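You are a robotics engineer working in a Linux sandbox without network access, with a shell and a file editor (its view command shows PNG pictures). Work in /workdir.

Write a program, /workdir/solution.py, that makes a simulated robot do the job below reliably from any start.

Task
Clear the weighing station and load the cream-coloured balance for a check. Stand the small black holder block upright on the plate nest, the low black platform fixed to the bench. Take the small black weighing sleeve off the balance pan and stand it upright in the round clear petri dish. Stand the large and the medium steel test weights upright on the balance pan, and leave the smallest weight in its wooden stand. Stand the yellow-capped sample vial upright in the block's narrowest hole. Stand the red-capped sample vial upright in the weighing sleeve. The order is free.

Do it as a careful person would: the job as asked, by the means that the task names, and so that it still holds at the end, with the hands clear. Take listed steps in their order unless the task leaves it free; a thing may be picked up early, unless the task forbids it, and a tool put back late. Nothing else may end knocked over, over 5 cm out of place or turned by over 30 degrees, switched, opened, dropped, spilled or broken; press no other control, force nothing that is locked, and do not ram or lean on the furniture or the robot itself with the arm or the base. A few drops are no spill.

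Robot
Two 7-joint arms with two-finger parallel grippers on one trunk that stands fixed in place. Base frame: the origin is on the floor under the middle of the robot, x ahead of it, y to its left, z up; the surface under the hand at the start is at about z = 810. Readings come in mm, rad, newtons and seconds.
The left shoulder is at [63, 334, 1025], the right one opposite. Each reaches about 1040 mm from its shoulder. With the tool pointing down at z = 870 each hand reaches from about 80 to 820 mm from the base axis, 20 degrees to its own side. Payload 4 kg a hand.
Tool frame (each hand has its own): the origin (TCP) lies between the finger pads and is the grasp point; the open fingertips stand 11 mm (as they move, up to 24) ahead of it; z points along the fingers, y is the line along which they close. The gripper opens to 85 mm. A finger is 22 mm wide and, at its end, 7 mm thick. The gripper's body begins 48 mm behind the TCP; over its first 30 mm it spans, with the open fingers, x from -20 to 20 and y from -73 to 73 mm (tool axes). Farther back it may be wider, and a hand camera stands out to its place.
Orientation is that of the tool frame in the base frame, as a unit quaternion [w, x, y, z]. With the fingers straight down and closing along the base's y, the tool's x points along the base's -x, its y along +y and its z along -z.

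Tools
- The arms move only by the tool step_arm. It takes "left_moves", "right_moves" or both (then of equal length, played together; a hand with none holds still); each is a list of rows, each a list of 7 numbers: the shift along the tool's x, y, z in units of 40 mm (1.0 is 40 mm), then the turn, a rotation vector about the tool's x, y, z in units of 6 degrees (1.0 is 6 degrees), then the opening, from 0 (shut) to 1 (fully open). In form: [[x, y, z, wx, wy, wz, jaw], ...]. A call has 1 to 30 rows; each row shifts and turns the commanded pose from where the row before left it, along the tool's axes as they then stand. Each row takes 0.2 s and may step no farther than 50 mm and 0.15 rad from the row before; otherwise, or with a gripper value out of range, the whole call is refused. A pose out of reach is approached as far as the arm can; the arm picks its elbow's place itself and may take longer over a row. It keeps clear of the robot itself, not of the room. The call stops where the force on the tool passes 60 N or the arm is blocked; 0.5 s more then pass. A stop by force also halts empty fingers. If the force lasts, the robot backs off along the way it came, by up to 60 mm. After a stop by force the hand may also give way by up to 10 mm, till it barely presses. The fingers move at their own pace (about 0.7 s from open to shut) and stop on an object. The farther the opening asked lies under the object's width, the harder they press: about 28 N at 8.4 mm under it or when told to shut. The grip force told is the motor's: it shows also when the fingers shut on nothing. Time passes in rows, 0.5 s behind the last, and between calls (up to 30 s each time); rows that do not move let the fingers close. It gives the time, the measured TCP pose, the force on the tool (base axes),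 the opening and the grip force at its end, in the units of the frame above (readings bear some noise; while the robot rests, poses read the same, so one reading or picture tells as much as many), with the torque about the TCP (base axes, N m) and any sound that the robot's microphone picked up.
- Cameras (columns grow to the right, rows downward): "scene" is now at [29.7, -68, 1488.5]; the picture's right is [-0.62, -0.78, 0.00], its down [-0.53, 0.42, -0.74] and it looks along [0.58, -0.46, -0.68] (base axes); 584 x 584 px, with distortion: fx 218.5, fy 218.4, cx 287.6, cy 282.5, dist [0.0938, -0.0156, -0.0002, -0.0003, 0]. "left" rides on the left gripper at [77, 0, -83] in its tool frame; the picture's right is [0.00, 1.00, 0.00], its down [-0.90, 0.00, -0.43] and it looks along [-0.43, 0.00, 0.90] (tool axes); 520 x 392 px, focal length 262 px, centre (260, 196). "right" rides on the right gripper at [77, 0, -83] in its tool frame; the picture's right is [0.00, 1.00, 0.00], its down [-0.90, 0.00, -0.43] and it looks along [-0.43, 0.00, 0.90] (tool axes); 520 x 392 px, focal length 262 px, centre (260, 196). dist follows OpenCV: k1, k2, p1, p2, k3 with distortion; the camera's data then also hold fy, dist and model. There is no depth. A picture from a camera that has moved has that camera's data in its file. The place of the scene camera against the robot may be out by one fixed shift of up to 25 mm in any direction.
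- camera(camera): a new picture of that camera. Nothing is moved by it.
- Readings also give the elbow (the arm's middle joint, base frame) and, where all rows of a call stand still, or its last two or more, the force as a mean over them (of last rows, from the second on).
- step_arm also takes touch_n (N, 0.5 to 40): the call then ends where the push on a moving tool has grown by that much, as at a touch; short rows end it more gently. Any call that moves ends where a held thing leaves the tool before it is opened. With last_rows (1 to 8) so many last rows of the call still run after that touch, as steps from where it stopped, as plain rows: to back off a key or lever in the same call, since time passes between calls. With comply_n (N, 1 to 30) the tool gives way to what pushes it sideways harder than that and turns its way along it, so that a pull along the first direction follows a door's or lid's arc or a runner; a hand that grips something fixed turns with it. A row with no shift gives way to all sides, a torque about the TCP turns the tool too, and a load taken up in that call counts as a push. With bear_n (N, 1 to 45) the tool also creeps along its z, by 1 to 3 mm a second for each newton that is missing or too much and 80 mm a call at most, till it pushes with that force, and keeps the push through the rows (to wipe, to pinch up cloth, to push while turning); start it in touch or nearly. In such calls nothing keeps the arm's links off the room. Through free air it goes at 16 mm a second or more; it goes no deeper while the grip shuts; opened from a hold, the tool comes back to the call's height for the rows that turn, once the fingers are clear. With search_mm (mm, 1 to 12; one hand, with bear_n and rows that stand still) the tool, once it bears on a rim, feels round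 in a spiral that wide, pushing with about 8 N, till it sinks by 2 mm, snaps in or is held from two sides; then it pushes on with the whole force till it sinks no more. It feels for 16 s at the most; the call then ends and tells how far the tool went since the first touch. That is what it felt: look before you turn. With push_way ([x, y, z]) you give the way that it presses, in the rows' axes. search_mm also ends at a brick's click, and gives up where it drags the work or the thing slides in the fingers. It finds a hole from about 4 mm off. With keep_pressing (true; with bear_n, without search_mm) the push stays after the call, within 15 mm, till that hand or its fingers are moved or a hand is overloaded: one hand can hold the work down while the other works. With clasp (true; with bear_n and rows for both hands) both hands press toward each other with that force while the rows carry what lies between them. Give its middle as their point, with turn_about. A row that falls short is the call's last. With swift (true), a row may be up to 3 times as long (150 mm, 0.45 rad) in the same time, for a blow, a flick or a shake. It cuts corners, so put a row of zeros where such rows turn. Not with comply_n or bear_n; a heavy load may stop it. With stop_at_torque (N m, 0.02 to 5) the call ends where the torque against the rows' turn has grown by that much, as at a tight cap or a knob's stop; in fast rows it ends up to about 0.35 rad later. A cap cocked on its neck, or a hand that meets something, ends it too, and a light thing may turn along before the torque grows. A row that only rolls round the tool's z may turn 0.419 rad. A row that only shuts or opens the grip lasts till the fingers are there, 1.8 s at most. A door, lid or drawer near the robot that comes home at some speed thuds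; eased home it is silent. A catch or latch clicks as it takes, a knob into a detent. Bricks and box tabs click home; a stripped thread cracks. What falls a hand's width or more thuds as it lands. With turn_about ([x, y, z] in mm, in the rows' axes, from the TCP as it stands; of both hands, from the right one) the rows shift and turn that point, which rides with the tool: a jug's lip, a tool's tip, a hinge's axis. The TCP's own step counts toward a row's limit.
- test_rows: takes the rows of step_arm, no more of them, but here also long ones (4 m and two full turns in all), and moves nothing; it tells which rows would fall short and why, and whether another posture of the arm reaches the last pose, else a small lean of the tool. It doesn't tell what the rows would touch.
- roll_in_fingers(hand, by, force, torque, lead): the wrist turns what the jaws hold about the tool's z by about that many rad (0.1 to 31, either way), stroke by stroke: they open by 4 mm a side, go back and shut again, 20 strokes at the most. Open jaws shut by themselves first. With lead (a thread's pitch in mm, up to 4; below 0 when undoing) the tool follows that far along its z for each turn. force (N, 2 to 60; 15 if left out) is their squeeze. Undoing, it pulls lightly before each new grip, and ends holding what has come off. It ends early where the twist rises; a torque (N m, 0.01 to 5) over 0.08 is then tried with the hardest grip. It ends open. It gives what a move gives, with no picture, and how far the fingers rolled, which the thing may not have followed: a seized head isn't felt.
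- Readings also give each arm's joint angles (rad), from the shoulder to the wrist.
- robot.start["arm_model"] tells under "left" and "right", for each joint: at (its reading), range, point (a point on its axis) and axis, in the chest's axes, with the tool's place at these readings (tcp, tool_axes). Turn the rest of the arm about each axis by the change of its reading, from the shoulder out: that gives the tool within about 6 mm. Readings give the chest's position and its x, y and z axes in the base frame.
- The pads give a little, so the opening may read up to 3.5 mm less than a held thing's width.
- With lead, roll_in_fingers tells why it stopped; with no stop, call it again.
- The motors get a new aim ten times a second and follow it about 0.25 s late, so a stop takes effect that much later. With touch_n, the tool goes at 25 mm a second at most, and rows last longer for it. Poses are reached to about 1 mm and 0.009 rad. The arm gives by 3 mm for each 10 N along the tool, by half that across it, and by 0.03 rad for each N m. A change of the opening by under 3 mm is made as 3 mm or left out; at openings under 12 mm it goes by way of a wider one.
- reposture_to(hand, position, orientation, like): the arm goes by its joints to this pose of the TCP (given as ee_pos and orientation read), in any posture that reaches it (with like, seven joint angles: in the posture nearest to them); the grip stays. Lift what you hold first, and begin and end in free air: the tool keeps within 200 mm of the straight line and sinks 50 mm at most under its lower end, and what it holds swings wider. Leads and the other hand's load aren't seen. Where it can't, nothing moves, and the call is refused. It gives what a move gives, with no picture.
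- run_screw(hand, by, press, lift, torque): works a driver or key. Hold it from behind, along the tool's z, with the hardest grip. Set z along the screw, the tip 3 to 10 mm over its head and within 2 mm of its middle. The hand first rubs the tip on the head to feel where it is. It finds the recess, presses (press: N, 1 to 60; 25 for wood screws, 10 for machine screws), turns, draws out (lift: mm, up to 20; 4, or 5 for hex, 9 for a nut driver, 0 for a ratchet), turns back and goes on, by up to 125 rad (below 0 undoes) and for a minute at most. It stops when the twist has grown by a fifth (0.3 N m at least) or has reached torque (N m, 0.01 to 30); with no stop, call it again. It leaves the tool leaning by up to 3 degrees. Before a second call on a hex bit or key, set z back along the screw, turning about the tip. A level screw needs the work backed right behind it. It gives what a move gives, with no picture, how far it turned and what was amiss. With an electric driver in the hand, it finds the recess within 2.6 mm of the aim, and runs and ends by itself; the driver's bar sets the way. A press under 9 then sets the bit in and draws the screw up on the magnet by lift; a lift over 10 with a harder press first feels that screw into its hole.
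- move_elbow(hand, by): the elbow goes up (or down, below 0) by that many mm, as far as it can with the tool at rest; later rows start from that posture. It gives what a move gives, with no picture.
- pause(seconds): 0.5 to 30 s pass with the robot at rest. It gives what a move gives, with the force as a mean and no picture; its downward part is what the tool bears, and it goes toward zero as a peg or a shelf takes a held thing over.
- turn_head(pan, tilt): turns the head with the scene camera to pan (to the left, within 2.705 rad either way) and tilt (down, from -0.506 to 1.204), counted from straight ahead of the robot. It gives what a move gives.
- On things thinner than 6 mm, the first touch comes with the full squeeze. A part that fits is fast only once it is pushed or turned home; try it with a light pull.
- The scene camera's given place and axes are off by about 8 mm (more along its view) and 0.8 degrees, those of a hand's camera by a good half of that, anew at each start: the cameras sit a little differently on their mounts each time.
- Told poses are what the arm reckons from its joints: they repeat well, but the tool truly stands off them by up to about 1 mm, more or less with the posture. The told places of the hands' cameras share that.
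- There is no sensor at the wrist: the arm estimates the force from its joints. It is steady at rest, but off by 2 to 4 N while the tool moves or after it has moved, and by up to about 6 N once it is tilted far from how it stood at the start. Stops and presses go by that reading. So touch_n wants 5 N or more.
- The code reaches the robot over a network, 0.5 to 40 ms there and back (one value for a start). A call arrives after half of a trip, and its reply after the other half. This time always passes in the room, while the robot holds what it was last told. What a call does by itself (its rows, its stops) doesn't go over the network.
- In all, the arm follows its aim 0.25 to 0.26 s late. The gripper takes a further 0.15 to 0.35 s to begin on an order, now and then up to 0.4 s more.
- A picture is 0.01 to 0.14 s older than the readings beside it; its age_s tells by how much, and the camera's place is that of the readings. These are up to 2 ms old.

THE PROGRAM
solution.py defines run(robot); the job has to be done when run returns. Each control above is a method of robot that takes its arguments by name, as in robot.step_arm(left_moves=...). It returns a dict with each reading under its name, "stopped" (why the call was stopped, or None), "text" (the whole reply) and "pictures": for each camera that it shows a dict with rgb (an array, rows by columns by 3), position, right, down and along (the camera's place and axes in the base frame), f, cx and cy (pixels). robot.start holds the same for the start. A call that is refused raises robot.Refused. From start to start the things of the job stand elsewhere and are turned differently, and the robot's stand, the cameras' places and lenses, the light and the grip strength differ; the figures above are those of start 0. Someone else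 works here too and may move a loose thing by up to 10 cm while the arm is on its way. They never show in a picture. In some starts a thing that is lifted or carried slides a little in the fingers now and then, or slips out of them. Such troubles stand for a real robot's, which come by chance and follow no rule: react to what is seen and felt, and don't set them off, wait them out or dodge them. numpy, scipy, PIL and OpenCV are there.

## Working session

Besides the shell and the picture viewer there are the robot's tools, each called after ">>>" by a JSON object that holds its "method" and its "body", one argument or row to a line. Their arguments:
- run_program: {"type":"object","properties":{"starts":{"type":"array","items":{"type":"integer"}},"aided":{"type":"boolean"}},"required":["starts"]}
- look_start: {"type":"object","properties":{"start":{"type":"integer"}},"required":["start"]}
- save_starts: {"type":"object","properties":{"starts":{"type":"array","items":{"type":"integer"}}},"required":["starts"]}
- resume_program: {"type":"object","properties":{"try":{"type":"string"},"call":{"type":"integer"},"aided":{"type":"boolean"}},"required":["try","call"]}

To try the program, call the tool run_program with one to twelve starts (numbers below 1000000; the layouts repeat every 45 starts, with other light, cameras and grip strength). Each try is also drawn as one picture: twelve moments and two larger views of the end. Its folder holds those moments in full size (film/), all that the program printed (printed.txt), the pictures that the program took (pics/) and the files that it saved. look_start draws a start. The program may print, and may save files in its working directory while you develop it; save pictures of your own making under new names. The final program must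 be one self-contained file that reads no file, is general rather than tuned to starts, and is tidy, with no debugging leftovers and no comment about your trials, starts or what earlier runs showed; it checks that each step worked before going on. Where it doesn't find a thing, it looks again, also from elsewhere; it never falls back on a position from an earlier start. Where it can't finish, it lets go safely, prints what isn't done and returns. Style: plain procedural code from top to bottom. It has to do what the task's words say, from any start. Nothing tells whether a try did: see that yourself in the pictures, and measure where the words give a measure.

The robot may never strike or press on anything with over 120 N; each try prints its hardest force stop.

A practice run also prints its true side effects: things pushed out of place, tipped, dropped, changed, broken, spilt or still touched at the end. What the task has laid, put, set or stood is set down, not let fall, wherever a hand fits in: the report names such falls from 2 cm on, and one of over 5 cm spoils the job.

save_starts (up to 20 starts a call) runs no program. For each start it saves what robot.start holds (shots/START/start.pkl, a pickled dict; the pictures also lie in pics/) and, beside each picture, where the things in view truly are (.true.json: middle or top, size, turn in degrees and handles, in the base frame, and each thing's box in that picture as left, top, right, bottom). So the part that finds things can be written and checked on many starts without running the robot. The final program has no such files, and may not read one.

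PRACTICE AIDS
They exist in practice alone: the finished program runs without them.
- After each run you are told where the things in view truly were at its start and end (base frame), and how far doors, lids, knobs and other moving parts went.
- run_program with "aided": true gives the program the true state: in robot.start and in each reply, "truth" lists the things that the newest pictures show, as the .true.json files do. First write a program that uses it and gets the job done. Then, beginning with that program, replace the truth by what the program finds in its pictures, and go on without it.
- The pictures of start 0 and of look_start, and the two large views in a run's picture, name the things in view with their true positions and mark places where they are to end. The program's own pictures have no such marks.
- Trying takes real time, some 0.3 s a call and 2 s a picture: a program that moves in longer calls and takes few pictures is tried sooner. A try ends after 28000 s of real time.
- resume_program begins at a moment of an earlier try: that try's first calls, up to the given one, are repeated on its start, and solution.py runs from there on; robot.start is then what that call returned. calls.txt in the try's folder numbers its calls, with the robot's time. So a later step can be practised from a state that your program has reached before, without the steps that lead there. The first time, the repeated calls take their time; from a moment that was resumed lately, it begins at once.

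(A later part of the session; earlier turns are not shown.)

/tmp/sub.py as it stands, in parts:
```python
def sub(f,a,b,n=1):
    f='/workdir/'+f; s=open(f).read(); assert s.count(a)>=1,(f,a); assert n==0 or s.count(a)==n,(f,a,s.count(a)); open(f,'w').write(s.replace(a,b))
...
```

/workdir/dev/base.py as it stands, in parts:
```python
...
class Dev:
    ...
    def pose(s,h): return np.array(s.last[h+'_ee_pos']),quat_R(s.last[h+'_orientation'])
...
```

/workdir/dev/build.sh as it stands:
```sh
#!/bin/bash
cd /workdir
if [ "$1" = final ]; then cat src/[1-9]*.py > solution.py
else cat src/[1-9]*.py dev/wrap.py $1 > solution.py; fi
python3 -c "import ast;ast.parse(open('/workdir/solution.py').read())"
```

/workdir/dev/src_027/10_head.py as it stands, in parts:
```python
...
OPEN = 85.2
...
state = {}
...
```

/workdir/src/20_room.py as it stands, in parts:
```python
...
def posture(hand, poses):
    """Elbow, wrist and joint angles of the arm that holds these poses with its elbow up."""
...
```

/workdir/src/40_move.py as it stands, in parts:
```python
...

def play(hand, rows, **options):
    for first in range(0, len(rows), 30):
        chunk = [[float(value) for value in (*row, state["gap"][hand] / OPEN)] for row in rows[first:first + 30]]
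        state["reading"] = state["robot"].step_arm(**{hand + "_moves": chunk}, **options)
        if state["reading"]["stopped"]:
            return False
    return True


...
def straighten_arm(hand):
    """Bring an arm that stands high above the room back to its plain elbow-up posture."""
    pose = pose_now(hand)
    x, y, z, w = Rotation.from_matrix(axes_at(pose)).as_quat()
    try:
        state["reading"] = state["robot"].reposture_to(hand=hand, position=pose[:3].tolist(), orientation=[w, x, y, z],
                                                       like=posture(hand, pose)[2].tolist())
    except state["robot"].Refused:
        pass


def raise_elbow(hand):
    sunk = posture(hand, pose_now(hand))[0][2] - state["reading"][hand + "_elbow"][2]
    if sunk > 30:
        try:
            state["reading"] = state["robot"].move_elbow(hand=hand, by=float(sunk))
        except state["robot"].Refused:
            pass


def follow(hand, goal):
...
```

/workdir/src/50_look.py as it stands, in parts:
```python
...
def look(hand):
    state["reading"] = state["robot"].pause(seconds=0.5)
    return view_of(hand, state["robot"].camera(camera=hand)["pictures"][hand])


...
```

```bash
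cd /workdir && cat src/70_find.py src/80_search.py
```

```text
# ---------------------------------------------------------------- outlines and matching them to pictures

GREY, RED, YELLOW, GLEAM = 0, 1, 2, 3
DARKER, EITHER, LIGHTER, THIN, GLINT, PLAIN = -1, 0, 1, 2, 3, 4


def ring(radius, z, count, layer, inside, centre=(0, 0), arc=180, middle=0, facing=np.nan):
    """Outline rows: a point, its outward normal, the layer, the look of the inner side, a breadth, and the side that shows it."""
    angles = np.radians(middle + arc * ((np.arange(count) + 0.5) * 2 / count - 1))
    return [[centre[0] + radius * c, centre[1] + radius * s, z, c, s, 0, layer, inside, 0, facing]
            for c, s in zip(np.cos(angles), np.sin(angles))]


def edge(start, end, z, count, layer, inside, breadth=0.0, one_sided=False):
    """A straight outline with its inner side on the left."""
    dx, dy = unit(np.subtract(end, start))
    facing = np.arctan2(-dx, dy) if one_sided else np.nan
    return [[*point, z, dy, -dx, 0, layer, inside, breadth, facing] for point in np.linspace(start, end, 2 * count + 1)[1::2]]


def box(x0, x1, y0, y1, *look):
    corners = [(x0, y0), (x1, y0), (x1, y1), (x0, y1), (x0, y0)]
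    return [row for start, end in zip(corners, corners[1:]) for row in edge(start, end, *look)]


def flanks(radius, low, high, count, layer, inside):
    """The two sides of an upright cylinder that is seen from +x."""
    return [[0, side * radius, z, 0, side, 0, layer, inside, 0, 0] for z in np.linspace(low, high, count) for side in (-1, 1)]


def sides(radius, start, end, *look):
    """The two sides of a cylinder that lies along x and is seen from +z."""
    return edge((start, -radius), (end, -radius), 0, *look) + edge((end, radius), (start, radius), 0, *look)


def hoop(radius, x, outward, count, layer, inside, breadth=0.0, arc=(5, 40)):
    """Two near parts of a circle round that cylinder."""
    return [[x, side * radius * np.sin(angle), radius * np.cos(angle), outward, 0, 0, layer, inside, breadth, np.nan]
            for angle in np.radians(np.linspace(*arc, count)) for side in (-1, 1)]


def vial_outline(colour):
    rows = ring(3.2, 46, 10, colour, DARKER) + ring(6.6, 46, 12, colour, LIGHTER, arc=100, middle=180) + ring(6.6, 40.4, 7, colour, LIGHTER, arc=75)
    return rows + (ring(3.2, 46, 6, GREY, LIGHTER) if colour == RED else ring(6.6, 46, 12, GREY, LIGHTER))


def weight_outline(radius, height):
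    return (ring(0.88 * radius, 0.955 * height, 18, GREY, GLINT, arc=125, middle=180)
            + ring(0.88 * radius, 0.955 * height, 6, GREY, EITHER, arc=55) + ring(0.98 * radius, 0.71 * height, 8, GREY, GLINT, arc=80)
            + ring(radius, 0, 6, GREY, DARKER, arc=80, facing=0) + flanks(radius, 2, 0.5 * height, 4, GREY, DARKER))


def lying_vial_outline(colour):
    return (sides(6.6, 17, 22.5, 4, colour, LIGHTER) + hoop(6.6, 16.5, -1, 3, colour, LIGHTER) + hoop(6.6, 23, 1, 2, colour, LIGHTER)
            + sides(7.3, -19, 2, 5, GREY, LIGHTER) + hoop(7.5, -19, 1, 2, colour, LIGHTER))


def lying_weight_outline(radius, height):
    return (sides(0.65 * radius, -0.5 * height, 0.24 * height, 3, GLEAM, GLINT, 0.6 * radius)
            + hoop(radius, -0.51 * height, -1, 4, GLEAM, LIGHTER, 1.2, (5, 50)) + hoop(radius, 0.255 * height, 1, 3, GLEAM, LIGHTER, 1.5, (32, 55))
            + sides(0.35 * radius, 0.28 * height, 0.35 * height, 2, GLEAM, LIGHTER, 2)
            + hoop(0.75 * radius, 0.37 * height, -1, 2, GLEAM, LIGHTER, 1.5, (35, 55)) + hoop(0.75 * radius, 0.5 * height, 1, 3, GLEAM, LIGHTER, 1.5))


def block_outline(narrow_hole):
    """The top of the block, with the given look of its narrow hole."""
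    return (ring(10.8, 51.0, 16, GREY, DARKER, (7.5, -7.2)) + ring(4.1, 51.0, 8, GREY, DARKER, (14.0, 14.8))
            + ring(4.1, 51.0, 8, GREY, DARKER, (-12.7, -13.4)) + narrow_hole + box(-22.8, 22.8, -25.3, 25.3, 52.0, 6, GREY, EITHER))


def lying_block_outline(half_width, top):
    rim = (-26.3, 26.3, -half_width, half_width)
    return (box(*rim, top, 6, GREY, EITHER) + box(*rim, top, 4, GREY, LIGHTER, 0, True) + box(*rim, 0, 4, GREY, DARKER, 0, True)
            + box(-13, 13, -13, 13, top, 2, GREY, PLAIN, 9))


def block_end_outline(quarters):
    """The holes of a block that lies with its top toward +x, rolled by so many quarter turns."""
    rows = np.array(block_outline(ring(8.0, 51.0, 14, GREY, DARKER, NARROW_HOLE))[:46])
    rows[:, :3] = turned(rows[:, :3], 90 * quarters)[:, ::-1] * [1, 1, -1] + [-26.5, 0, BLOCK_HALF[quarters % 2]]
    rows[:, 3:6], rows[:, 9] = turned(rows[:, 3:6], 90 * quarters)[:, ::-1] * [1, 1, -1], 0
    return rows


OUTLINES = {name: np.array(rows, np.float32) for name, rows in {
    "block": block_outline(ring(8.0, 51.0, 14, GREY, DARKER, NARROW_HOLE)),
    "filled block": block_outline(ring(3.2, 71, 7, YELLOW, DARKER, NARROW_HOLE) + ring(6.6, 71, 12, YELLOW, LIGHTER, NARROW_HOLE)),
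    "lying block": lying_block_outline(22.8, 50.5),
    "flat block": lying_block_outline(25.3, 45.5),
    **{f"block end {quarters}": block_end_outline(quarters) for quarters in range(4)},
    "sleeve": (ring(8.6, 21.2, 24, GREY, DARKER) + ring(12.3, 0.5, 12, GREY, EITHER, arc=110)
               + flanks(9.75, 8, 18, 3, GREY, DARKER)),
    "filled sleeve": (ring(8.2, 22, 10, GREY, LIGHTER, arc=60) + ring(12.3, 0.5, 12, GREY, EITHER, arc=100)
                      + flanks(9.75, 6, 20, 5, GREY, DARKER)),
    "large weight": weight_outline(11, 39),
    "medium weight": weight_outline(9, 30),
    "yellow vial": vial_outline(YELLOW),
    "red vial": vial_outline(RED),
    "lying sleeve": (sides(9.75, -6.5, 11, 5, GREY, DARKER) + sides(12.3, -10.5, -8.5, 3, GREY, DARKER) + sides(5.5, -5, 9, 3, GREY, LIGHTER, 3)
                     + hoop(9.75, 11, 1, 3, GREY, EITHER, arc=(10, 65)) + hoop(12.3, -11, -1, 3, GREY, EITHER, arc=(10, 65))
                     + hoop(11.8, -8.2, 1, 3, GREY, DARKER, arc=(72, 88)) + hoop(9.75, 2, 1, 5, GREY, PLAIN, 4, (5, 60))),
    "lying large weight": lying_weight_outline(11, 39),
    "lying medium weight": lying_weight_outline(9, 30),
    "lying yellow vial": lying_vial_outline(YELLOW),
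    "lying red vial": lying_vial_outline(RED),
    "dish": ring(43.4, 13.4, 32, GREY, THIN) + ring(44.0, 4.0, 16, GREY, THIN),
    "bench": (box(109, 214, -295, -190, BENCH_Z, 5, YELLOW, LIGHTER) + box(118, 205, -286, -199, BENCH_Z, 5, YELLOW, DARKER)
              + box(255.5, 335.5, 431, 495, PAN_Z, 4, GREY, DARKER)
              + edge((226, 397), (360, 397), 856, 8, GREY, LIGHTER) + edge((360, 531), (226, 531), 856, 8, GREY, LIGHTER)
              + ring(6, NEST_Z, 6, GREY, LIGHTER, (14, 14)) + ring(6, NEST_Z, 6, GREY, LIGHTER, (-14, -14))),
}.items()}
ROUND = [name for name in OUTLINES if name != "bench" and "block" not in name and "lying" not in name]
AXIS_HEIGHT = {"lying " + name: min(shape["radius"], 11.3) for name, shape in SHAPES.items() if name not in ("block", "dish")}


def outline_axes(name, turns, rays):
    """The outline's axes at each place; that of a round thing is turned about its own axis to face the camera."""
    x = unit(rays * [1, 1, 0]) if name in ROUND else axes_of(turns, 0)[..., 0]
    z = unit(rays - x * (rays * x).sum(1, keepdims=True)) if name in AXIS_HEIGHT else 0 * x + [0, 0, 1]
    return np.stack([x, np.cross(z, x), z], -1)


def match(views, name, places, spread=0.0, masked=True):
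    """How well the outline fits the pictures at each place (x, y, z, turn): about 0 for not at all, 1 at best."""
    outline = OUTLINES[name]
    layer, inside, breadth, facing = outline[:, 6:].T
    count, places = len(outline), places + [0, 0, AXIS_HEIGHT.get(name, 0), 0]
    total, support = np.zeros(len(places)), np.zeros(len(places))
    for view in views:
        eye, axes = camera_of(view)
        tops = places[:, :3] + [0, 0, outline[:, 2].max()]
        depth = (tops - eye) @ axes[:, 2]
        rows = np.arange(len(places))
        if name != "bench":
            uv = pixels(view, eye, axes, tops)
            rows = rows[(depth > 60) & (abs(uv - view["centre"]) < view["centre"] + 10).all(1)]
            rows = rows[~hidden(eye, tops[rows])]
        else:
            depth = np.full(len(places), 1.15 * (eye[2] - BENCH_Z))
        if not len(rows):
            continue
        blur = np.clip(0.55 * spread * view["f"] / np.median(depth[rows]), 0.5, 4)
        layers = cv2.GaussianBlur(layers_of(view), (0, 0), blur)
        for chunk in np.array_split(rows, 1 + len(rows) // 1000):
            ray = eye - places[chunk, :3]
            own = outline_axes(name, places[chunk, 3], ray)
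            basis = (axes.T @ own).astype(np.float32)
            middle = basis @ outline[:, :3].T - (ray @ axes)[:, :, None].astype(np.float32)
            reach = np.maximum(spread, 1.2 * depth[chunk] / view["f"]).astype(np.float32)
            outward = basis @ outline[:, 3:6].T * np.maximum(reach[:, None, None], breadth)
            seen = np.concatenate([middle - outward, middle + outward, middle], 2)
            u, v = (np.float32(view["centre"][i]) + np.float32(view["f"]) * seen[:, i] / np.maximum(seen[:, 2], 1) for i in (0, 1))
            values = cv2.remap(layers, u, v, cv2.INTER_LINEAR)[:, np.arange(3 * count), np.tile(layer, 3).astype(int)]
            inner, outer, on = values[:, :count], values[:, count:2 * count], values[:, 2 * count:]
            step = np.select([inside == THIN, inside == GLINT, inside == EITHER, inside == PLAIN],
                             [3 * abs(on - (inner + outer) / 2) - abs(inner - outer) / 2, np.maximum(inner, on) - outer,
                              abs(inner - outer), 0.06 - abs(inner - on) - abs(outer - on)],
                             inside * (inner - outer))
            area = open_area(view) if masked else np.ones_like(open_area(view))
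            free = cv2.remap(area, u[:, count:2 * count].copy(), v[:, count:2 * count].copy(), cv2.INTER_NEAREST)
            slant = (ray[:, None] @ own)[:, 0, :2] @ [np.cos(facing), np.sin(facing)] / abs(ray[:, 2:])
            shown = free * np.where(np.isnan(facing), 1, np.clip((slant - 0.1) / 0.25, 0, 1))
            total[chunk] += (shown * step / (abs(step) + 0.2)).sum(1) / count
            support[chunk] += shown.sum(1) / count
    return total / (support + 0.25)


def climb(views, name, place, steps, masked=True):
    """Improve a place by trying its neighbours at ever smaller distances; `steps` are the first ones."""
    steps = np.array(steps, float)
    offsets = np.array(np.meshgrid(*[[-2, -1, 0, 1, 2] if step else [0] for step in steps])).reshape(4, -1).T
    while True:
        places = place + offsets * steps
        scores = match(views, name, places, 0.8 * steps[0], masked)
        place = places[scores.argmax()]
        if steps[0] < 0.15:
            return place, scores.max()
        steps /= 2


def best_near(views, name, place, reach, masked=True):
    """The best place within `reach` of the given one, and its score."""
    offsets = np.arange(-reach, reach + 0.1, 1.0)
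    turns = [0] if name in ROUND else np.arange(-9, 10, 3.0)
    places = place + np.array(np.meshgrid(offsets, offsets, [0], turns)).reshape(4, -1).T
    best = places[match(views, name, places, 0.8, masked).argmax()]
    return climb(views, name, best, [0.5, 0.5, 0, 0 if name in ROUND else 1.5], masked)


def find_tape(views):
    """The middle and the turn of the square of yellow tape, from a plan of the bench top."""
    x, y = np.meshgrid(np.arange(0, 1600, 3.0), np.arange(-1400, 1400, 3.0))
    floor = np.dstack([x, y, np.full_like(x, BENCH_Z)])
    total, support = 0, 0.3
    for view in views:
        uv = pixels(view, *camera_of(view), floor)
        yellow = cv2.morphologyEx(cv2.GaussianBlur(layers_of(view)[..., YELLOW], (0, 0), 0.8), cv2.MORPH_TOPHAT, np.ones((15, 15)))
        free = sample(open_area(view), uv)
        total, support = total + free * np.minimum(sample(yellow, uv), 0.35), support + free
    plan, best = (total / support).astype(np.float32), (-np.inf, None)
    cells = np.dstack(np.meshgrid(*[np.arange(-90, 91, 3.0)] * 2))
    for turn in np.arange(0, 90, 3.0):
        out = abs(abs(turned(cells, -turn)).max(-1) - 48)
        kernel = (out < 4) / (out < 4).sum() - (abs(out - 12) < 4) / (abs(out - 12) < 4).sum()
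        _, score, _, (column, row) = cv2.minMaxLoc(cv2.filter2D(plan, -1, kernel))
        if score > best[0]:
            best = (score, np.array([x[row, column], y[row, column], turn]))
    return best[1]


def fit_bench(views):
    """The bench frame (x, y, turn) that fits the pictures best, and its score."""
    tape = find_tape(views)
    turns = (tape[2] + np.arange(0, 360, 90)[:, None] + np.arange(-5, 5.1, 0.4)).ravel()
    places = np.array([[*(tape[:2] - turned([161.5, -242.5], turn)), 0, turn] for turn in turns])
    place, score = climb(views, "bench", places[match(views, "bench", places, 4).argmax()], [2.4, 2.4, 0, 0.3])
    return np.array([place[0], place[1], wrap(place[3])]), score


# ---------------------------------------------------------------- finding the loose things

# The least score at which an outline counts as seen.
LEAST = {"block": 0.25, "filled block": 0.25, "lying block": 0.17, "flat block": 0.17, "dish": 0.18,
         "large weight": 0.24, "medium weight": 0.24, "lying large weight": 0.24, "lying medium weight": 0.24,
         "sleeve": 0.34, "filled sleeve": 0.38, "lying sleeve": 0.27,
         "red vial": 0.2, "yellow vial": 0.18, "lying red vial": 0.33, "lying yellow vial": 0.33}
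SURE, LIKELY = 1.35, 1.08
RIVAL = {"large weight": "medium weight", "medium weight": "large weight"}

# In the bench frame: the corners of the area searched, points that cover it, and places that are easily hidden.
WORK_AREA = np.array([[-166, -300], [480, 588]])
SURVEY = [(-70, 500), (-40, 330), (-70, 150), (-40, -60), (130, -130), (300, -80), (340, 110), (150, 100),
          (140, 290), (330, 290), (280, 470), (110, 540)]
NOOKS = [(40, 565), (170, 500), (45, 435), (-80, 500), (30, 150), (-50, 120), (140, 380), (300, 560), (420, 330), (420, 60)]


def middle_of(name, thing):
    return corners_of(name, thing).mean(0)


def outline_of(name, thing):
    if thing["lying"]:
        return "flat block" if thing["lying"] == BROAD else "lying " + name
    for vial, (holder, floor, depth) in HOLDERS.items():
        inside = state["things"].get(vial)
        if holder == name and depth and inside and not inside["lying"] and apart(inside["at"], thing["at"]) < SHAPES[name]["radius"] - 7:
            return "filled " + name
    return name


def measure(name, thing, views, reach=7, masked=True):
    """How surely the views show the thing near this place (1 is just enough), and where exactly."""
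    outline = outline_of(name, thing)
    place, score = best_near(views, outline, np.r_[thing["at"], thing["turn"]], reach, masked)
    return score / LEAST[outline], dict(thing, at=place[:3], turn=place[3])


def forget(name):
    if name in state["things"]:
        state["lost"][name] = state["things"].pop(name)["at"]


def resting_spots(name, centre, radius, step):
    """A grid of points around the centre on which the thing could rest."""
    offsets = np.arange(-radius, radius + 0.1, step)
    spots = np.column_stack([a.ravel() for a in np.meshgrid(offsets, offsets)])
    spots = spots[apart(spots, [0, 0]) <= radius] + centre[:2]
    spots = surface_under(spots[((to_bench(spots) > WORK_AREA[0]) & (to_bench(spots) < WORK_AREA[1])).all(1)])
    for other, thing in state["things"].items():
        if "dish" not in (name, other) and other != name:
            spots = spots[apart(spots, thing["at"]) > 0.7 * (SHAPES[name]["radius"] + SHAPES[other]["radius"])]
    spots = spots[np.isfinite(spots[:, 2])]
    return spots[distance_to(FIXED_SOLIDS[:len(FIXTURES)], spots + [0, 0, 14]) > 5] if len(spots) else spots


def guesses(name, views, centre, radius, lying):
    """The few places around the centre where the thing's outline fits best."""
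    outline = "lying " + name if lying else name
    step, turns = (3.0, np.zeros(1)) if outline in ROUND else (4.0, np.arange(0, 360, 15.0))
    spots = resting_spots(name, centre, radius, step)
    if outline not in OUTLINES or not len(spots):
        return []
    scores = np.array([match(views, outline, np.insert(spots, 3, turn, 1), 0.8 * step) for turn in turns])
    found = []
    for _ in range(5):
        row, column = np.unravel_index(scores.argmax(), scores.shape)
        found.append(dict(at=spots[column], turn=turns[row], lying=lying))
        scores[np.ix_(abs(wrap(turns - turns[row])) < 40, apart(spots, spots[column]) < 15)] = -1
    return found


def judge(name, thing, views, reach):
    """As measure, but the thing may turn out to rest otherwise, and a weight is less sure where it looks more like the other one."""
    sureness, thing = measure(name, thing, views, reach)
    others = []
    if name in RIVAL and not thing["lying"] and sureness < 2:
        others = guesses(name, views, thing["at"], 16, True)[:3]
    if name == "block" and thing["lying"] and sureness > 0.8:
        others = [dict(thing, lying=side, turn=thing["turn"] + turn) for side, turn in ((NARROW, 0), (NARROW, 90), (BROAD, 0))]
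    options = [(sureness, thing)] + [measure(name, other, views, 3) for other in others]
    sureness, thing = max(options, key=lambda option: option[0] + 0.5 * (option[1]["lying"] and option[0] > 1.15))
    if name in RIVAL and RIVAL[name] not in state["things"]:
        sureness -= 2 * max(measure(RIVAL[name], thing, views, 5)[0] - sureness, 0)
    return sureness, thing


def track(name, views, test=measure):
    """Update a standing thing's place from the views, or count it as lost if they don't show it standing there."""
    sureness, thing = test(name, state["things"][name], views, 7)
    if sureness < 1 or thing["lying"]:
        forget(name)
        return False
    state["things"][name] = thing
    return True


def top_of_lying_block(thing):
    """The block with its turn toward the side that shows its holes, or else toward one that can't be seen."""
    options = []
    for turn in thing["turn"] + np.arange(0, 360, 90):
        views = look_at(middle_of("block", thing), 190, side=turn)
        views = [view for view in views if unit(camera_of(view)[0] - thing["at"]) @ turned([1, 0, 0], turn) > 0.3]
        scores = [best_near(views, f"block end {quarters}", np.r_[thing["at"], turn], 2)[1] - 0.25 for quarters in range(4) if views]
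        options.append((max(scores, default=0), turn))
    return dict(thing, turn=max(options)[1])


def accept(name, thing):
    state["things"][name] = top_of_lying_block(thing) if name == "block" and thing["lying"] else thing
    del state["lost"][name]


def identify(name, views, centre, radius, postures=(False, True)):
    """Seek a thing around the centre in the views, and take a closer look at what seems to be it."""
    things = state["things"]
    options = [thing for lying in postures for thing in guesses(name, views, centre, radius, lying)]
    if "vial" in name and HOLDERS[name][0] in things:
        options.append(dict(at=seat(name), turn=0.0, lying=False))
    if name == "sleeve" and "red vial" in things:
        options.append(dict(things["red vial"], at=surface_under(things["red vial"]["at"][None])[0]))
    options = sorted((judge(name, thing, views, 3) for thing in options), key=lambda option: -option[0])
    doubts = state["doubts"].setdefault(name, [])
    fresh = [(first, thing) for first, thing in options if first > 1.5 or all(apart(thing["at"], old["at"]) > 10 for _, old in doubts)]
    for first, thing in [option for option in fresh if option[0] > 0.85][:2]:
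        sureness, closer = first, []
        for _ in range(2):
            if (1 < sureness < 1.6) if closer else (sureness < 2 or thing["lying"]):
                closer += look_at(middle_of(name, thing), 170, 2, closer)
                sureness, thing = judge(name, thing, closer or views, 7)
        if sureness > SURE:
            return accept(name, thing)
        if first > 1.5:  # it may have been moved just now
            state["lost"][name] = thing["at"]
        doubts.append((sureness, thing))


def missing():
    return [name for name in SHAPES if name in state["lost"]]


def search_around(point, names):
    views = look_at(point, 260, 2)
    for name in names:
        identify(name, views, point, 150)
    return views


def survey():
    return [view for x, y in SURVEY for view in look_at(from_bench([x, y, BENCH_Z + 20]), 300)]


def identify_all(views, postures):
    for name in missing():
        identify(name, views, from_bench(WORK_AREA.mean(0)), 560, postures)


def find_lost():
    """Look for lost things where they were last, then all over the bench and into every nook; in the end take the likeliest."""
    sought, lost = [], state["lost"]
    while any(name not in sought and lost[name] is not None for name in missing()):
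        name = next(name for name in missing() if name not in sought and lost[name] is not None)
        point = lost[name] + [0, 0, 15]
        neighbours = [other for other, thing in state["things"].items() if apart(thing["at"], point) < 140 and other not in sought]
        views = search_around(point, [name])
        for other in neighbours if views else []:
            track(other, views)
        sought.append(name)
    if missing():
        identify_all(survey(), (False, True))
    for x, y in NOOKS + SURVEY:
        if missing():
            search_around(from_bench([x, y, BENCH_Z + 20]), missing())
    for name in missing():
        sureness, thing = max(state["doubts"].get(name, []), key=lambda doubt: doubt[0], default=(0, None))
        if sureness > LIKELY:
            accept(name, thing)
    lost.clear()
    state["doubts"].clear()


def find_bench():
    """Find the station from above with one hand's camera, and with the other's if that fails."""
    views = []
    for hand in ("right", "left") if state["robot"].start["head pan, tilt"][0] < 0.3 else ("left", "right"):
        state["parked"][hand] = False
        for direction in (45, 5, -35):
            swing(hand, high_pose(hand, direction * SIDE[hand], 620, 40))
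            views.append(look(hand))
        calibrate(hand)
        state["bench"], score = fit_bench(views)
        if score > 0.24:
            return True
        park(hand)
    return False


def find_everything():
    views = survey()
    for hand in SIDE:
        calibrate(hand)
    place, _ = climb(views, "bench", np.insert(state["bench"], 2, 0), [1.6, 1.6, 0, 0.2])
    state["bench"] = place[[0, 1, 3]]
    identify_all(views, (False,))
    find_lost()
```

```bash
cd /workdir && cat src/90_job.py dev/wrap.py
```

```text
# ---------------------------------------------------------------- picking up and setting down

def first_free(hand, pose, offsets, gap):
    """The pose shifted by the first of the offsets (up, back) that leaves the arm some ease and room."""
    options = np.array([shifted(pose, up, back) for up, back in offsets])
    good = (strain(hand, options) < 0.97) & (clearance(hand, options, gap, load=load_of(hand)) > 7)
    return options[good.argmax() if good.any() else -1]


def headroom(name, thing, pose):
    """How far the hand must rise from the pose for its fingers to be well over the thing."""
    tilt = np.radians(pose[4])
    tips = pose[2] - FINGER_LENGTH * np.cos(tilt) - FINGER_HALF * abs(np.sin(tilt))
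    return corners_of(name, thing)[:, 2].max() + 10 - tips


def let_go(hand, gap, up, back=0.0):
    set_fingers(hand, gap)
    state["held"] = None
    move(hand, shifted(pose_now(hand), up, back), step=10)


def pick_up(name, plan):
    """Close in on the thing, looking again on the way, and grip it; True if it is in the hand."""
    hand, pick, planned, back = plan["hand"], plan["pick"], state["things"][name], plan["slant"]
    up, views = SLANT_RISE if back else headroom(name, planned, pick), []
    offsets = np.outer([2.2, 1.7, 1.3, 1], [up, back]) if back else [(up + 45, 45), (up + 45, 0), (up + 25, 30), (up + 15, 0), (up, 0)]
    set_fingers(hand, plan["gap"])
    if not travel(hand, first_free(hand, pick, offsets, plan["gap"])):
        return False
    for _ in range(2):
        views.append(look(hand))
        if not (planned["lying"] or track(name, views[-1:]) and track(name, views)):
            return False
        thing = state["things"][name]
        heading = plan["pick"][3] + thing["turn"] - planned["turn"]
        pick = poses_holding(hand, thing["at"], [heading], pick[4], plan["hold"])[0]
        if not move(hand, shifted(pick, up, back), step=5, rest=1, touch_n=12):
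            move(hand, shifted(pose_now(hand), 30, back), step=10)
            return False
    if not move(hand, pick, step=4, rest=1, touch_n=12):
        move(hand, shifted(pose_now(hand), up, back), step=10)
        return False
    set_fingers(hand, 0.0)
    if not -3 < finger_gap(hand) - plan["width"] < 6:
        let_go(hand, plan["gap"], up, back)
        return False
    at, axes = tool_frame(hand)
    plan["place_hold"] = (plan["place_hold"] + (thing["at"] - at) @ axes - plan["hold"]) * [1, 0, 1]
    state["held"] = dict(name=name, hand=hand, load=(corners_of(name, thing) - at) @ axes, turn=thing["turn"] - heading)
    del state["things"][name]
    move(hand, shifted(pose_now(hand), SLANT_RISE, back), step=5)
    return True


def touch_down(hand, level, force=6):
    """Go down toward the level until the load twice meets something at one height."""
    goal, last = shifted(pose_now(hand), level - pose_now(hand)[2]), np.inf
    for _ in range(5):
        move(hand, goal, step=1.5, touch_n=force)
        height = pose_now(hand)[2]
        if not state["reading"]["stopped"] or last - height < 1.2 or not still_held(hand):
            return
        last = height
        move(hand, shifted(pose_now(hand), 2.5))


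def leaning(rim, hold, side, start, end, count):
    """Poses that take a vial from one (lean, aside, up) to another, counted from the pose that stands it on the rim."""
    lean, aside, up = np.linspace(start, end, count + 1)[1:].T
    across, low_edge = side * axes_at(rim)[:, 1], hold + [0, 7.5 * side, 0]
    at = rim[:3] + (axes_at(rim) - axes_of(*rim[3:], side * lean)) @ low_edge + np.outer(aside, across) + np.outer(up, [0, 0, 1])
    return np.column_stack([at, np.tile(rim[3:], (count, 1)), side * lean])


def hook_in(name, plan, rim):
    """Dip the low edge of a leaning vial into its hole, bring it to the far wall and right it there; True if it went in."""
    hand, hold, short, beyond = plan["hand"], plan["place_hold"], -2.2, 1.2
    options = np.vstack([leaning(rim, hold, side, [-1, short, 0], [17, short, 0], 4) for side in (1, -1)])
    hard = np.maximum(strain(hand, options), strain(hand, shifted(options, up=28)))
    room = clearance(hand, options, finger_gap(hand), HOLDERS[name][0])
    lean = options[np.argmin(hard - np.minimum(room, 30) / 30 - abs(options[:, 5]) / 3 + 10 * (hard > 0.95) + 10 * (room < 4)), 5]
    side, lean, high = np.sign(lean), abs(lean), pose_now(hand)[2] - rim[2]
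    steer(hand, leaning(rim, hold, side, [0, 0, high], [lean, short, high], 4))
    level = pose_now(hand)[2] - high
    steer(hand, leaning(rim, hold, side, [lean, short, high], [lean, short, -5], 25), touch_n=6)
    up = pose_now(hand)[2] - level
    if up > 1 and state["reading"]["stopped"]:  # the vial has slid down in the fingers
        plan["place_hold"] = hold - np.array([0, 0, up]) @ axes_at(rim)
    elif up <= 1 and still_held(hand):
        steer(hand, leaning(rim, hold, side, [lean, short, up], [lean, beyond, up - 1], 8))
        if steer(hand, leaning(rim, hold, side, [lean, beyond, up - 1], [0, beyond / 2, -6], 12), touch_n=8) and pose_now(hand)[2] < rim[2] - 3:
            return True
    steer(hand, leaning(rim, hold, side, [lean, 0, up + 3], [0, 0, up + 15], 4))
    return False


def aim_at_holder(name, plan):
    """Look at the holder and at a vial in the fingers, and correct the plan; False if the holder is gone."""
    view = look(plan["hand"])
    if not (still_held(plan["hand"]) and track(HOLDERS[name][0], [view])):
        return False
    if "vial" in name:
        vial = dict(at=view["at"] + view["axes"] @ plan["place_hold"], turn=0.0, lying=False)
        sureness, vial = measure(name, vial, [view], masked=False)
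        if sureness > 1:
            plan["place_hold"] = (vial["at"] - view["at"]) @ view["axes"]
    plan["target"] = seat(name)
    return True


def bring_over(name, plan, depth):
    """Bring the load over its target; the pose at which it should rest there, or None."""
    hand, place = plan["hand"], plan["place"]
    if plan["final"] and name in HOLDERS:
        offsets = [(depth + up, share * (15 + 1.3 * place[4])) for share in (1, 0.7, 0.4) for up in (28, 50, 75)]
        if not (travel(hand, first_free(hand, place, offsets, finger_gap(hand))) and aim_at_holder(name, plan)):
            return None
    place = poses_holding(hand, plan["target"], [place[3]], plan["place_tilt"], plan["place_hold"])[0]
    over = first_free(hand, place, [(depth + 28, 0), (depth + 16, 0)], finger_gap(hand))
    return place if travel(hand, over) and move_exactly(hand, over) and still_held(hand) else None


def lower_load(name, plan):
    """Lower the load onto its target, a vial into its hole; True once it rests there."""
    hand, depth = plan["hand"], HOLDERS[name][2] if plan["final"] and name in HOLDERS else 0
    for back in (0, 0, 0, 2, -2):
        place = bring_over(name, plan, depth)
        if place is None:
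            return False
        if not depth or hook_in(name, plan, shifted(place, depth, back)):
            touch_down(hand, place[2] - 10)
            if depth and pose_now(hand)[2] > place[2] + 5:
                touch_down(hand, place[2] - 10, 10)
            if not depth or pose_now(hand)[2] < place[2] + 11:
                return still_held(hand)
        if not (still_held(hand) and move(hand, shifted(pose_now(hand), 20), step=4)):
            return False
    return False


def set_down(name, plan):
    """Carry the load to the plan's target, let go once it rests there, and see that it stands."""
    hand = plan["hand"]
    if lower_load(name, plan):
        thing = dict(at=plan["target"], turn=state["held"]["turn"] + plan["place"][3], lying=plan["lying"])
        let_go(hand, plan["gap"], max(headroom(name, thing, pose_now(hand)), 10))
        state["things"][name] = thing
        views = [look(hand)]
        if plan["lying"] or name == "block" and plan["tilt"] != plan["place_tilt"]:
            forget(name)
        else:
            track(name, views)
        if plan["final"] and name in ("sleeve", "yellow vial"):
            track(HOLDERS[name][0], views)


def carry(name, plan):
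    """Move one thing as planned; if it can't be set down there, stand it on a free spot of the bench."""
    hand, origin = plan["hand"], state["things"][name]["at"]
    state["tries"][name] += 1
    if not pick_up(name, plan):
        state["failed"].append(dict(hand=hand, pose=plan["pick"]))
        forget(name)
        return
    if still_held(hand):
        set_down(name, plan)
    if state["held"] and still_held(hand):
        state["failed"].append(dict(hand=hand, pose=plan["place"]))
        spots = [spot for spot in free_spots(name, pose_now(hand)) if all(apart(spot, at) > 160 for at in state["lost"].values())]
        for spot in spots[:12] + [origin]:
            aside = best_place(name, [dict(plan, final=False)], [spot])
            if np.isfinite(aside["cost"]) and state["held"] and still_held(hand):
                set_down(name, aside)
    if state["held"]:
        if still_held(hand):
            touch_down(hand, BENCH_Z)
            let_go(hand, plan["gap"], 50)
        else:
            let_go(hand, 0.0, 40)
        state["lost"][name] = np.r_[pose_now(hand)[:2], BENCH_Z]


# ---------------------------------------------------------------- the job

def begin(robot):
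    """Raise and park both arms, and learn from their first pictures how the hand cameras sit."""
    state.clear()
    state.update({"robot": robot, "reading": robot.start, "bench": None, "things": {}, "lost": dict.fromkeys(SHAPES),
                  "doubts": {}, "held": None, "failed": [], "tries": dict.fromkeys(SHAPES, 0), "heading": {}, "gap": dict.fromkeys(SIDE, OPEN),
                  "parked": dict.fromkeys(SIDE, False), "mount": {}, "finger views": {"left": [], "right": []}})
    for hand in SIDE:
        view_of(hand, robot.start["pictures"][hand])
        spin = np.degrees(robot.start[hand + "_joint angles"][6])
        state["heading"][hand] = bearing(hand, tool_frame(hand)[0]) - SIDE[hand] * spin
    for hand in SIDE:
        move(hand, high_pose(hand, bearing(hand, pose_now(hand))))
        look(hand)
        park(hand)
        look(hand)
        calibrate(hand)


def check_work():
    """Look at every thing again from two sides; what isn't where it should be counts as lost."""
    things = state["things"]
    for names in (("dish", "red vial", "sleeve"), ("block", "yellow vial"), ("large weight", "medium weight")):
        placed = [name for name in names if in_place(name)]
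        views = look_at(np.mean([middle_of(name, things[name]) for name in placed], 0), 190, 2) if placed else []
        for name in placed if views else []:
            track(name, views, judge)


def run(robot):
    begin(robot)
    if not find_bench():
        print("Nothing is done: the weighing station was not found.")
        return
    find_everything()
    checked = False
    for _ in range(40):
        name, plan = next_carry()
        if name:
            carry(name, plan)
        elif checked:
            break
        else:
            check_work()
        checked = not name
        find_lost()
    for hand in SIDE:
        park(hand)
    undone = [name + (" is not in its place" if name in state["things"] else " was not found") for name in SHAPES if not in_place(name)]
    print("Not done: " + "; ".join(undone) + "." if undone else "Everything is in its place.")


# ======================= development wrapper
import pickle, time, traceback, types
LOG = open("log.txt", "w"); SHOTS = []; TRUTH = {}
def fmt(a):
    if isinstance(a, (np.ndarray, list, tuple)) and len(a) and not isinstance(a[0], (str, dict)): return str(np.round(np.array(a, float), 1).tolist()).replace(" ", "")
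    if isinstance(a, (float, np.floating)): return "%.2f" % a
    return str(a)
def note(*a):
    print("## t%.0f p%d" % (state["reading"]["time"], len(SHOTS) - 1), *[fmt(x) for x in a], file=LOG, flush=True)
def spy(robot):
    n = [0]
    def hook(name):
        def call(**k):
            n[0] += 1
            try: r = getattr(robot, name)(**k)
            except robot.Refused as e:
                print(n[0], name, "REFUSED", e, file=LOG, flush=True); raise
            if name == "camera":
                SHOTS.append(dict(call=n[0], truth=r.get("truth"), cam=k["camera"]))
                return r
            if name == "pause": return r
            h = k.get("hand") or ("left" if "left_moves" in k else "right")
            rows = k.get(h + "_moves")
            if rows is None or any(any(x[:6]) for x in rows) or len(rows) > 1 or r["stopped"]:
                extra = [l for l in r["text"].split("\n") if not l.startswith(("time", "left", "right", "chest", "head"))]
                print(n[0], name[:4], h[0], len(rows or []), "t%.1f" % r["time"], fmt(r[h + "_ee_pos"]), "F", fmt(r[h + "_contact_force"]), "gap", r[h + "_finger_gap"], r[h + "_grip_force"],
                      "q", fmt(r[h + "_joint angles"]), (r["stopped"] or "")[:110], " | ".join(l for l in extra if not l.startswith("stopped"))[:200], file=LOG, flush=True)
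            return r
        return call
    return types.SimpleNamespace(start=robot.start, Refused=robot.Refused, **{m: hook(m) for m in ("step_arm", "camera", "pause", "reposture_to", "move_elbow", "test_rows")})
_look = look
def look(hand):
    v = _look(hand); SHOTS[-1].update({k: x for k, x in v.items() if k != "rgb"}); v["truth"] = SHOTS[-1]["truth"]; v["index"] = len(SHOTS) - 1
    SHOTS[-1]["time"] = state["reading"]["time"]; SHOTS[-1]["held"] = state["held"] and state["held"]["name"]
    return v
KEY = {'block': 'vial holder block', 'sleeve': 'weighing sleeve', 'large weight': 'hundred gram test weight', 'medium weight': 'fifty gram test weight', 'red vial': 'sample vial', 'yellow vial': 'sample vial', 'dish': 'petri dish'}
def err(name, thing, views):
    c = [t for t in views[-1].get("truth") or [] if t["name"] == KEY[name]]
    if not c: return ""
    m = middle_of(name, thing); t = min(c, key=lambda t: apart(t.get("centre", t.get("top")), m))
    return "err" + fmt(m[:2] - np.array(t.get("centre", t.get("top"))[:2])) + (" tilt %s" % t["tilt"] if t.get("tilt") else "") + (" dturn %.1f" % wrap(thing["turn"] - t["yaw"]) if name == "block" else "")
def traced(fn, before=None, after=None):
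    f = globals()[fn]
    def g(*a, **k):
        if before: note(">", fn, *before(*a, **k))
        r = f(*a, **k)
        if after: note("<", fn, *after(r, *a, **k))
        return r
    globals()[fn] = g
_measure = measure
def measure(name, thing, views, reach=7, masked=True):
    s, t = _measure(name, thing, views, reach, masked)
    if reach == 7 or s > 0.85 and reach == 3: note("  measure", outline_of(name, t), "views", len(views), "r", reach, "sure", s, "bench", to_bench(t["at"]), "shift", t["at"][:2] - thing["at"][:2], err(name, t, views), "" if masked else "in hand")
    return s, t
track.__defaults__ = (measure,)
traced("carry", lambda n, p: (n, p["hand"], "pick", p["pick"], "place", p["place"], "cost", p["cost"], "final", p["final"], "gap", p["gap"]))
traced("pick_up", None, lambda r, n, p: (r, finger_gap(p["hand"])))
traced("set_down", None, lambda r, n, p: (n, "held", bool(state["held"]), finger_gap(p["hand"])))
traced("touch_down", None, lambda r, h, l, *a: (pose_now(h)[2] - l - 10,))
traced("hook_in", None, lambda r, n, p, rim: (r, pose_now(p["hand"])[2] - rim[2]))
traced("forget", lambda n: (n,))
traced("identify", None, lambda r, n, *a: (n, n in state["things"]))
traced("fit_bench", None, lambda r, v: r)
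traced("check_work", lambda: ())
traced("straighten_arm", lambda h: (h,))
traced("search_around", lambda p, n: (to_bench(p), n))
_travel, _route = travel, route
def travel(hand, goal):
    r = _travel(hand, goal)
    if not r: note("TRAVEL FAILED", hand, goal, pose_now(hand))
    return r
def route(hand, start, goal, gap, load=None):
    r = _route(hand, start, goal, gap, load)
    if r is None: note("NO ROUTE", hand, start, goal)
    return r
_run = run
def run(robot):
    t = time.time()
    try: _run(spy(robot))
    except Exception: traceback.print_exc(); traceback.print_exc(file=LOG)
    keep = [{k: x for k, x in s.items() if k in ("call", "truth", "hand", "f", "centre", "at", "axes", "gap", "held", "time", "load")} for s in SHOTS]
    pickle.dump(dict(shots=keep, bench=state["bench"], mount=state["mount"], truth0=robot.start.get("truth")), open("shots.pkl", "wb"))
    print("sim %.0f s, cpu %.0f s, %d pictures, tries %s" % (state["reading"]["time"], time.process_time(), len(SHOTS), "".join(map(str, state["tries"].values()))))
```

```bash
cd /workdir && cat dev/sub.py && python3 - <<'E'
exec(open('dev/sub.py').read())
sub(M,'''def play(hand, rows, **options):
    for first in range(0, len(rows), 30):
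        chunk = [[float(value) for value in (*row, state["gap"][hand] / OPEN)] for row in rows[first:first + 30]]
        state["reading"] = state["robot"].step_arm(**{hand + "_moves": chunk}, **options)
        if state["reading"]["stopped"]:
            return False
    return True
''','''def command(control, **arguments):
    """Give the robot an order; True if it was neither refused nor stopped."""
    try:
        state["reading"] = getattr(state["robot"], control)(**arguments)
    except state["robot"].Refused:
        return False
    return not state["reading"]["stopped"]


def play(hand, rows, **options):
    rows = [[float(value) for value in (*row, state["gap"][hand] / OPEN)] for row in rows]
    return all(command("step_arm", **{hand + "_moves": rows[first:first + 30]}, **options) for first in range(0, len(rows), 30))
''')
sub(M,'''    try:
        state["reading"] = state["robot"].reposture_to(hand=hand, position=pose[:3].tolist(), orientation=[w, x, y, z],
                                                       like=posture(hand, pose)[2].tolist())
    except state["robot"].Refused:
        pass
''','''    command("reposture_to", hand=hand, position=pose[:3].tolist(), orientation=[w, x, y, z], like=posture(hand, pose)[2].tolist())
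''')
sub(M,'''        try:
            state["reading"] = state["robot"].move_elbow(hand=hand, by=float(sunk))
        except state["robot"].Refused:
            pass
''','''        command("move_elbow", hand=hand, by=float(sunk))
''')
sub(L,'''    state["reading"] = state["robot"].pause(seconds=0.5)
''','''    command("pause", seconds=0.5)
''')
E
dev/build.sh && cat dev/exp_lay.py && cat dev/sum.sh dev/lt
```

```text
def sub(f,a,b,n=1):
    f='/workdir/'+f; s=open(f).read(); assert s.count(a)>=1,(f,a); assert n==0 or s.count(a)==n,(f,a,s.count(a)); open(f,'w').write(s.replace(a,b))
def span(f,a,b,new):
    f='/workdir/'+f; s=open(f).read(); i=s.index(a); j=s.index(b,i) if b else len(s); open(f,'w').write(s[:i]+new+s[j:])
H,R,P,M,L,S,F,Q,J=['src/'+n+'.py' for n in '10_head 20_room 30_plan 40_move 50_look 60_see 70_find 80_search 90_job'.split()]

_find_everything = find_everything
def find_everything():
    _find_everything(); seed = int(abs(state["bench"][0]) + abs(state["bench"][1]) + abs(state["things"]["dish"]["at"][0])); rng = np.random.default_rng(seed)
    for name in [LAY[i] for i in rng.permutation(len(LAY))[:3]]:
        if name not in state["things"]: continue
        G = [dict(g, place_tilt=g["tilt"] - 90, final=False) for g in picks(name, state["things"][name]) if 54 <= g["tilt"] <= 70]
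        if not G: continue
        r, hh = SHAPES[name]["radius"], SHAPES[name]["height"]
        for g in G: g["place_hold"] = g["hold"] + axes_of(0, g["tilt"]).T @ [0, 0, hh / 2] + axes_of(0, g["place_tilt"]).T @ [0, 0, -r - 12]
        free = free_spots(name, from_bench([100, 280, 0])); plan = best_place(name, G, list(free[rng.permutation(min(len(free), 24))[:2]]))
        if not np.isfinite(plan["cost"]) or not pick_up(name, plan): note("skip", name); continue
        h = plan["hand"]; place = plan["place"] + [0, 0, 0, rng.uniform(-90, 90), 0]
        if strain(h, place) > 0.9 or clearance(h, place[None], 30)[0] < 3: place = plan["place"]
        if not travel(h, shifted(place, 25)): note("no way", name)
        touch_down(h, place[2] - 30); set_fingers(h, plan["gap"]); state["held"] = None; move(h, shifted(pose_now(h), 35), step=8)
        v = look(h); t = min([t for t in v["truth"] if t["name"] == KEY[name]], key=lambda t: apart(t.get("centre", t.get("top")), v["at"]))
        note("laid", name, t); p = np.array(t.get("centre", t.get("top")), float)
        state["things"][name] = dict(at=np.r_[p[:2], BENCH_Z], turn=0, lying=True); forget(name); find_lost()
LAY = ["sleeve", "red vial", "yellow vial", "large weight", "medium weight"]
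#!/bin/bash
# compact summary of runs: dev/sum.sh 020
for d in /workdir/runs/$1_start*; do echo "== $(basename $d): $(tail -2 $d/printed.txt | tr '\n' ' ' | cut -c1-200)"
grep -E '^## .*(> carry|> forget|FAILED|NO ROUTE|hook_in False|pick_up False|straighten)|Traceback|REFUSED' $d/log.txt | sed -E 's/^## (t[0-9]+) p[0-9]+ /\1 /; s/ pick \[.*cost/ c/; s/ gap .*//; s/> carry //; s/final True//; s/final False/ASIDE/' | cut -c1-60 | tr '\n' ';'; echo; done
#!/bin/bash
# lt run t0 t1 : notes between sim times, without the coarse candidates
grep '^##' /workdir/runs/$1/log.txt | awk -v a=$2 -v b=$3 '{t=substr($2,2)+0} t>=a && t<=b' | grep -v ' r 3 ' | sed -E 's/^## //; s/ +measure / /; s/ views ([0-9]+) r 7/ v\1/' | cut -c1-${4:-170}
```

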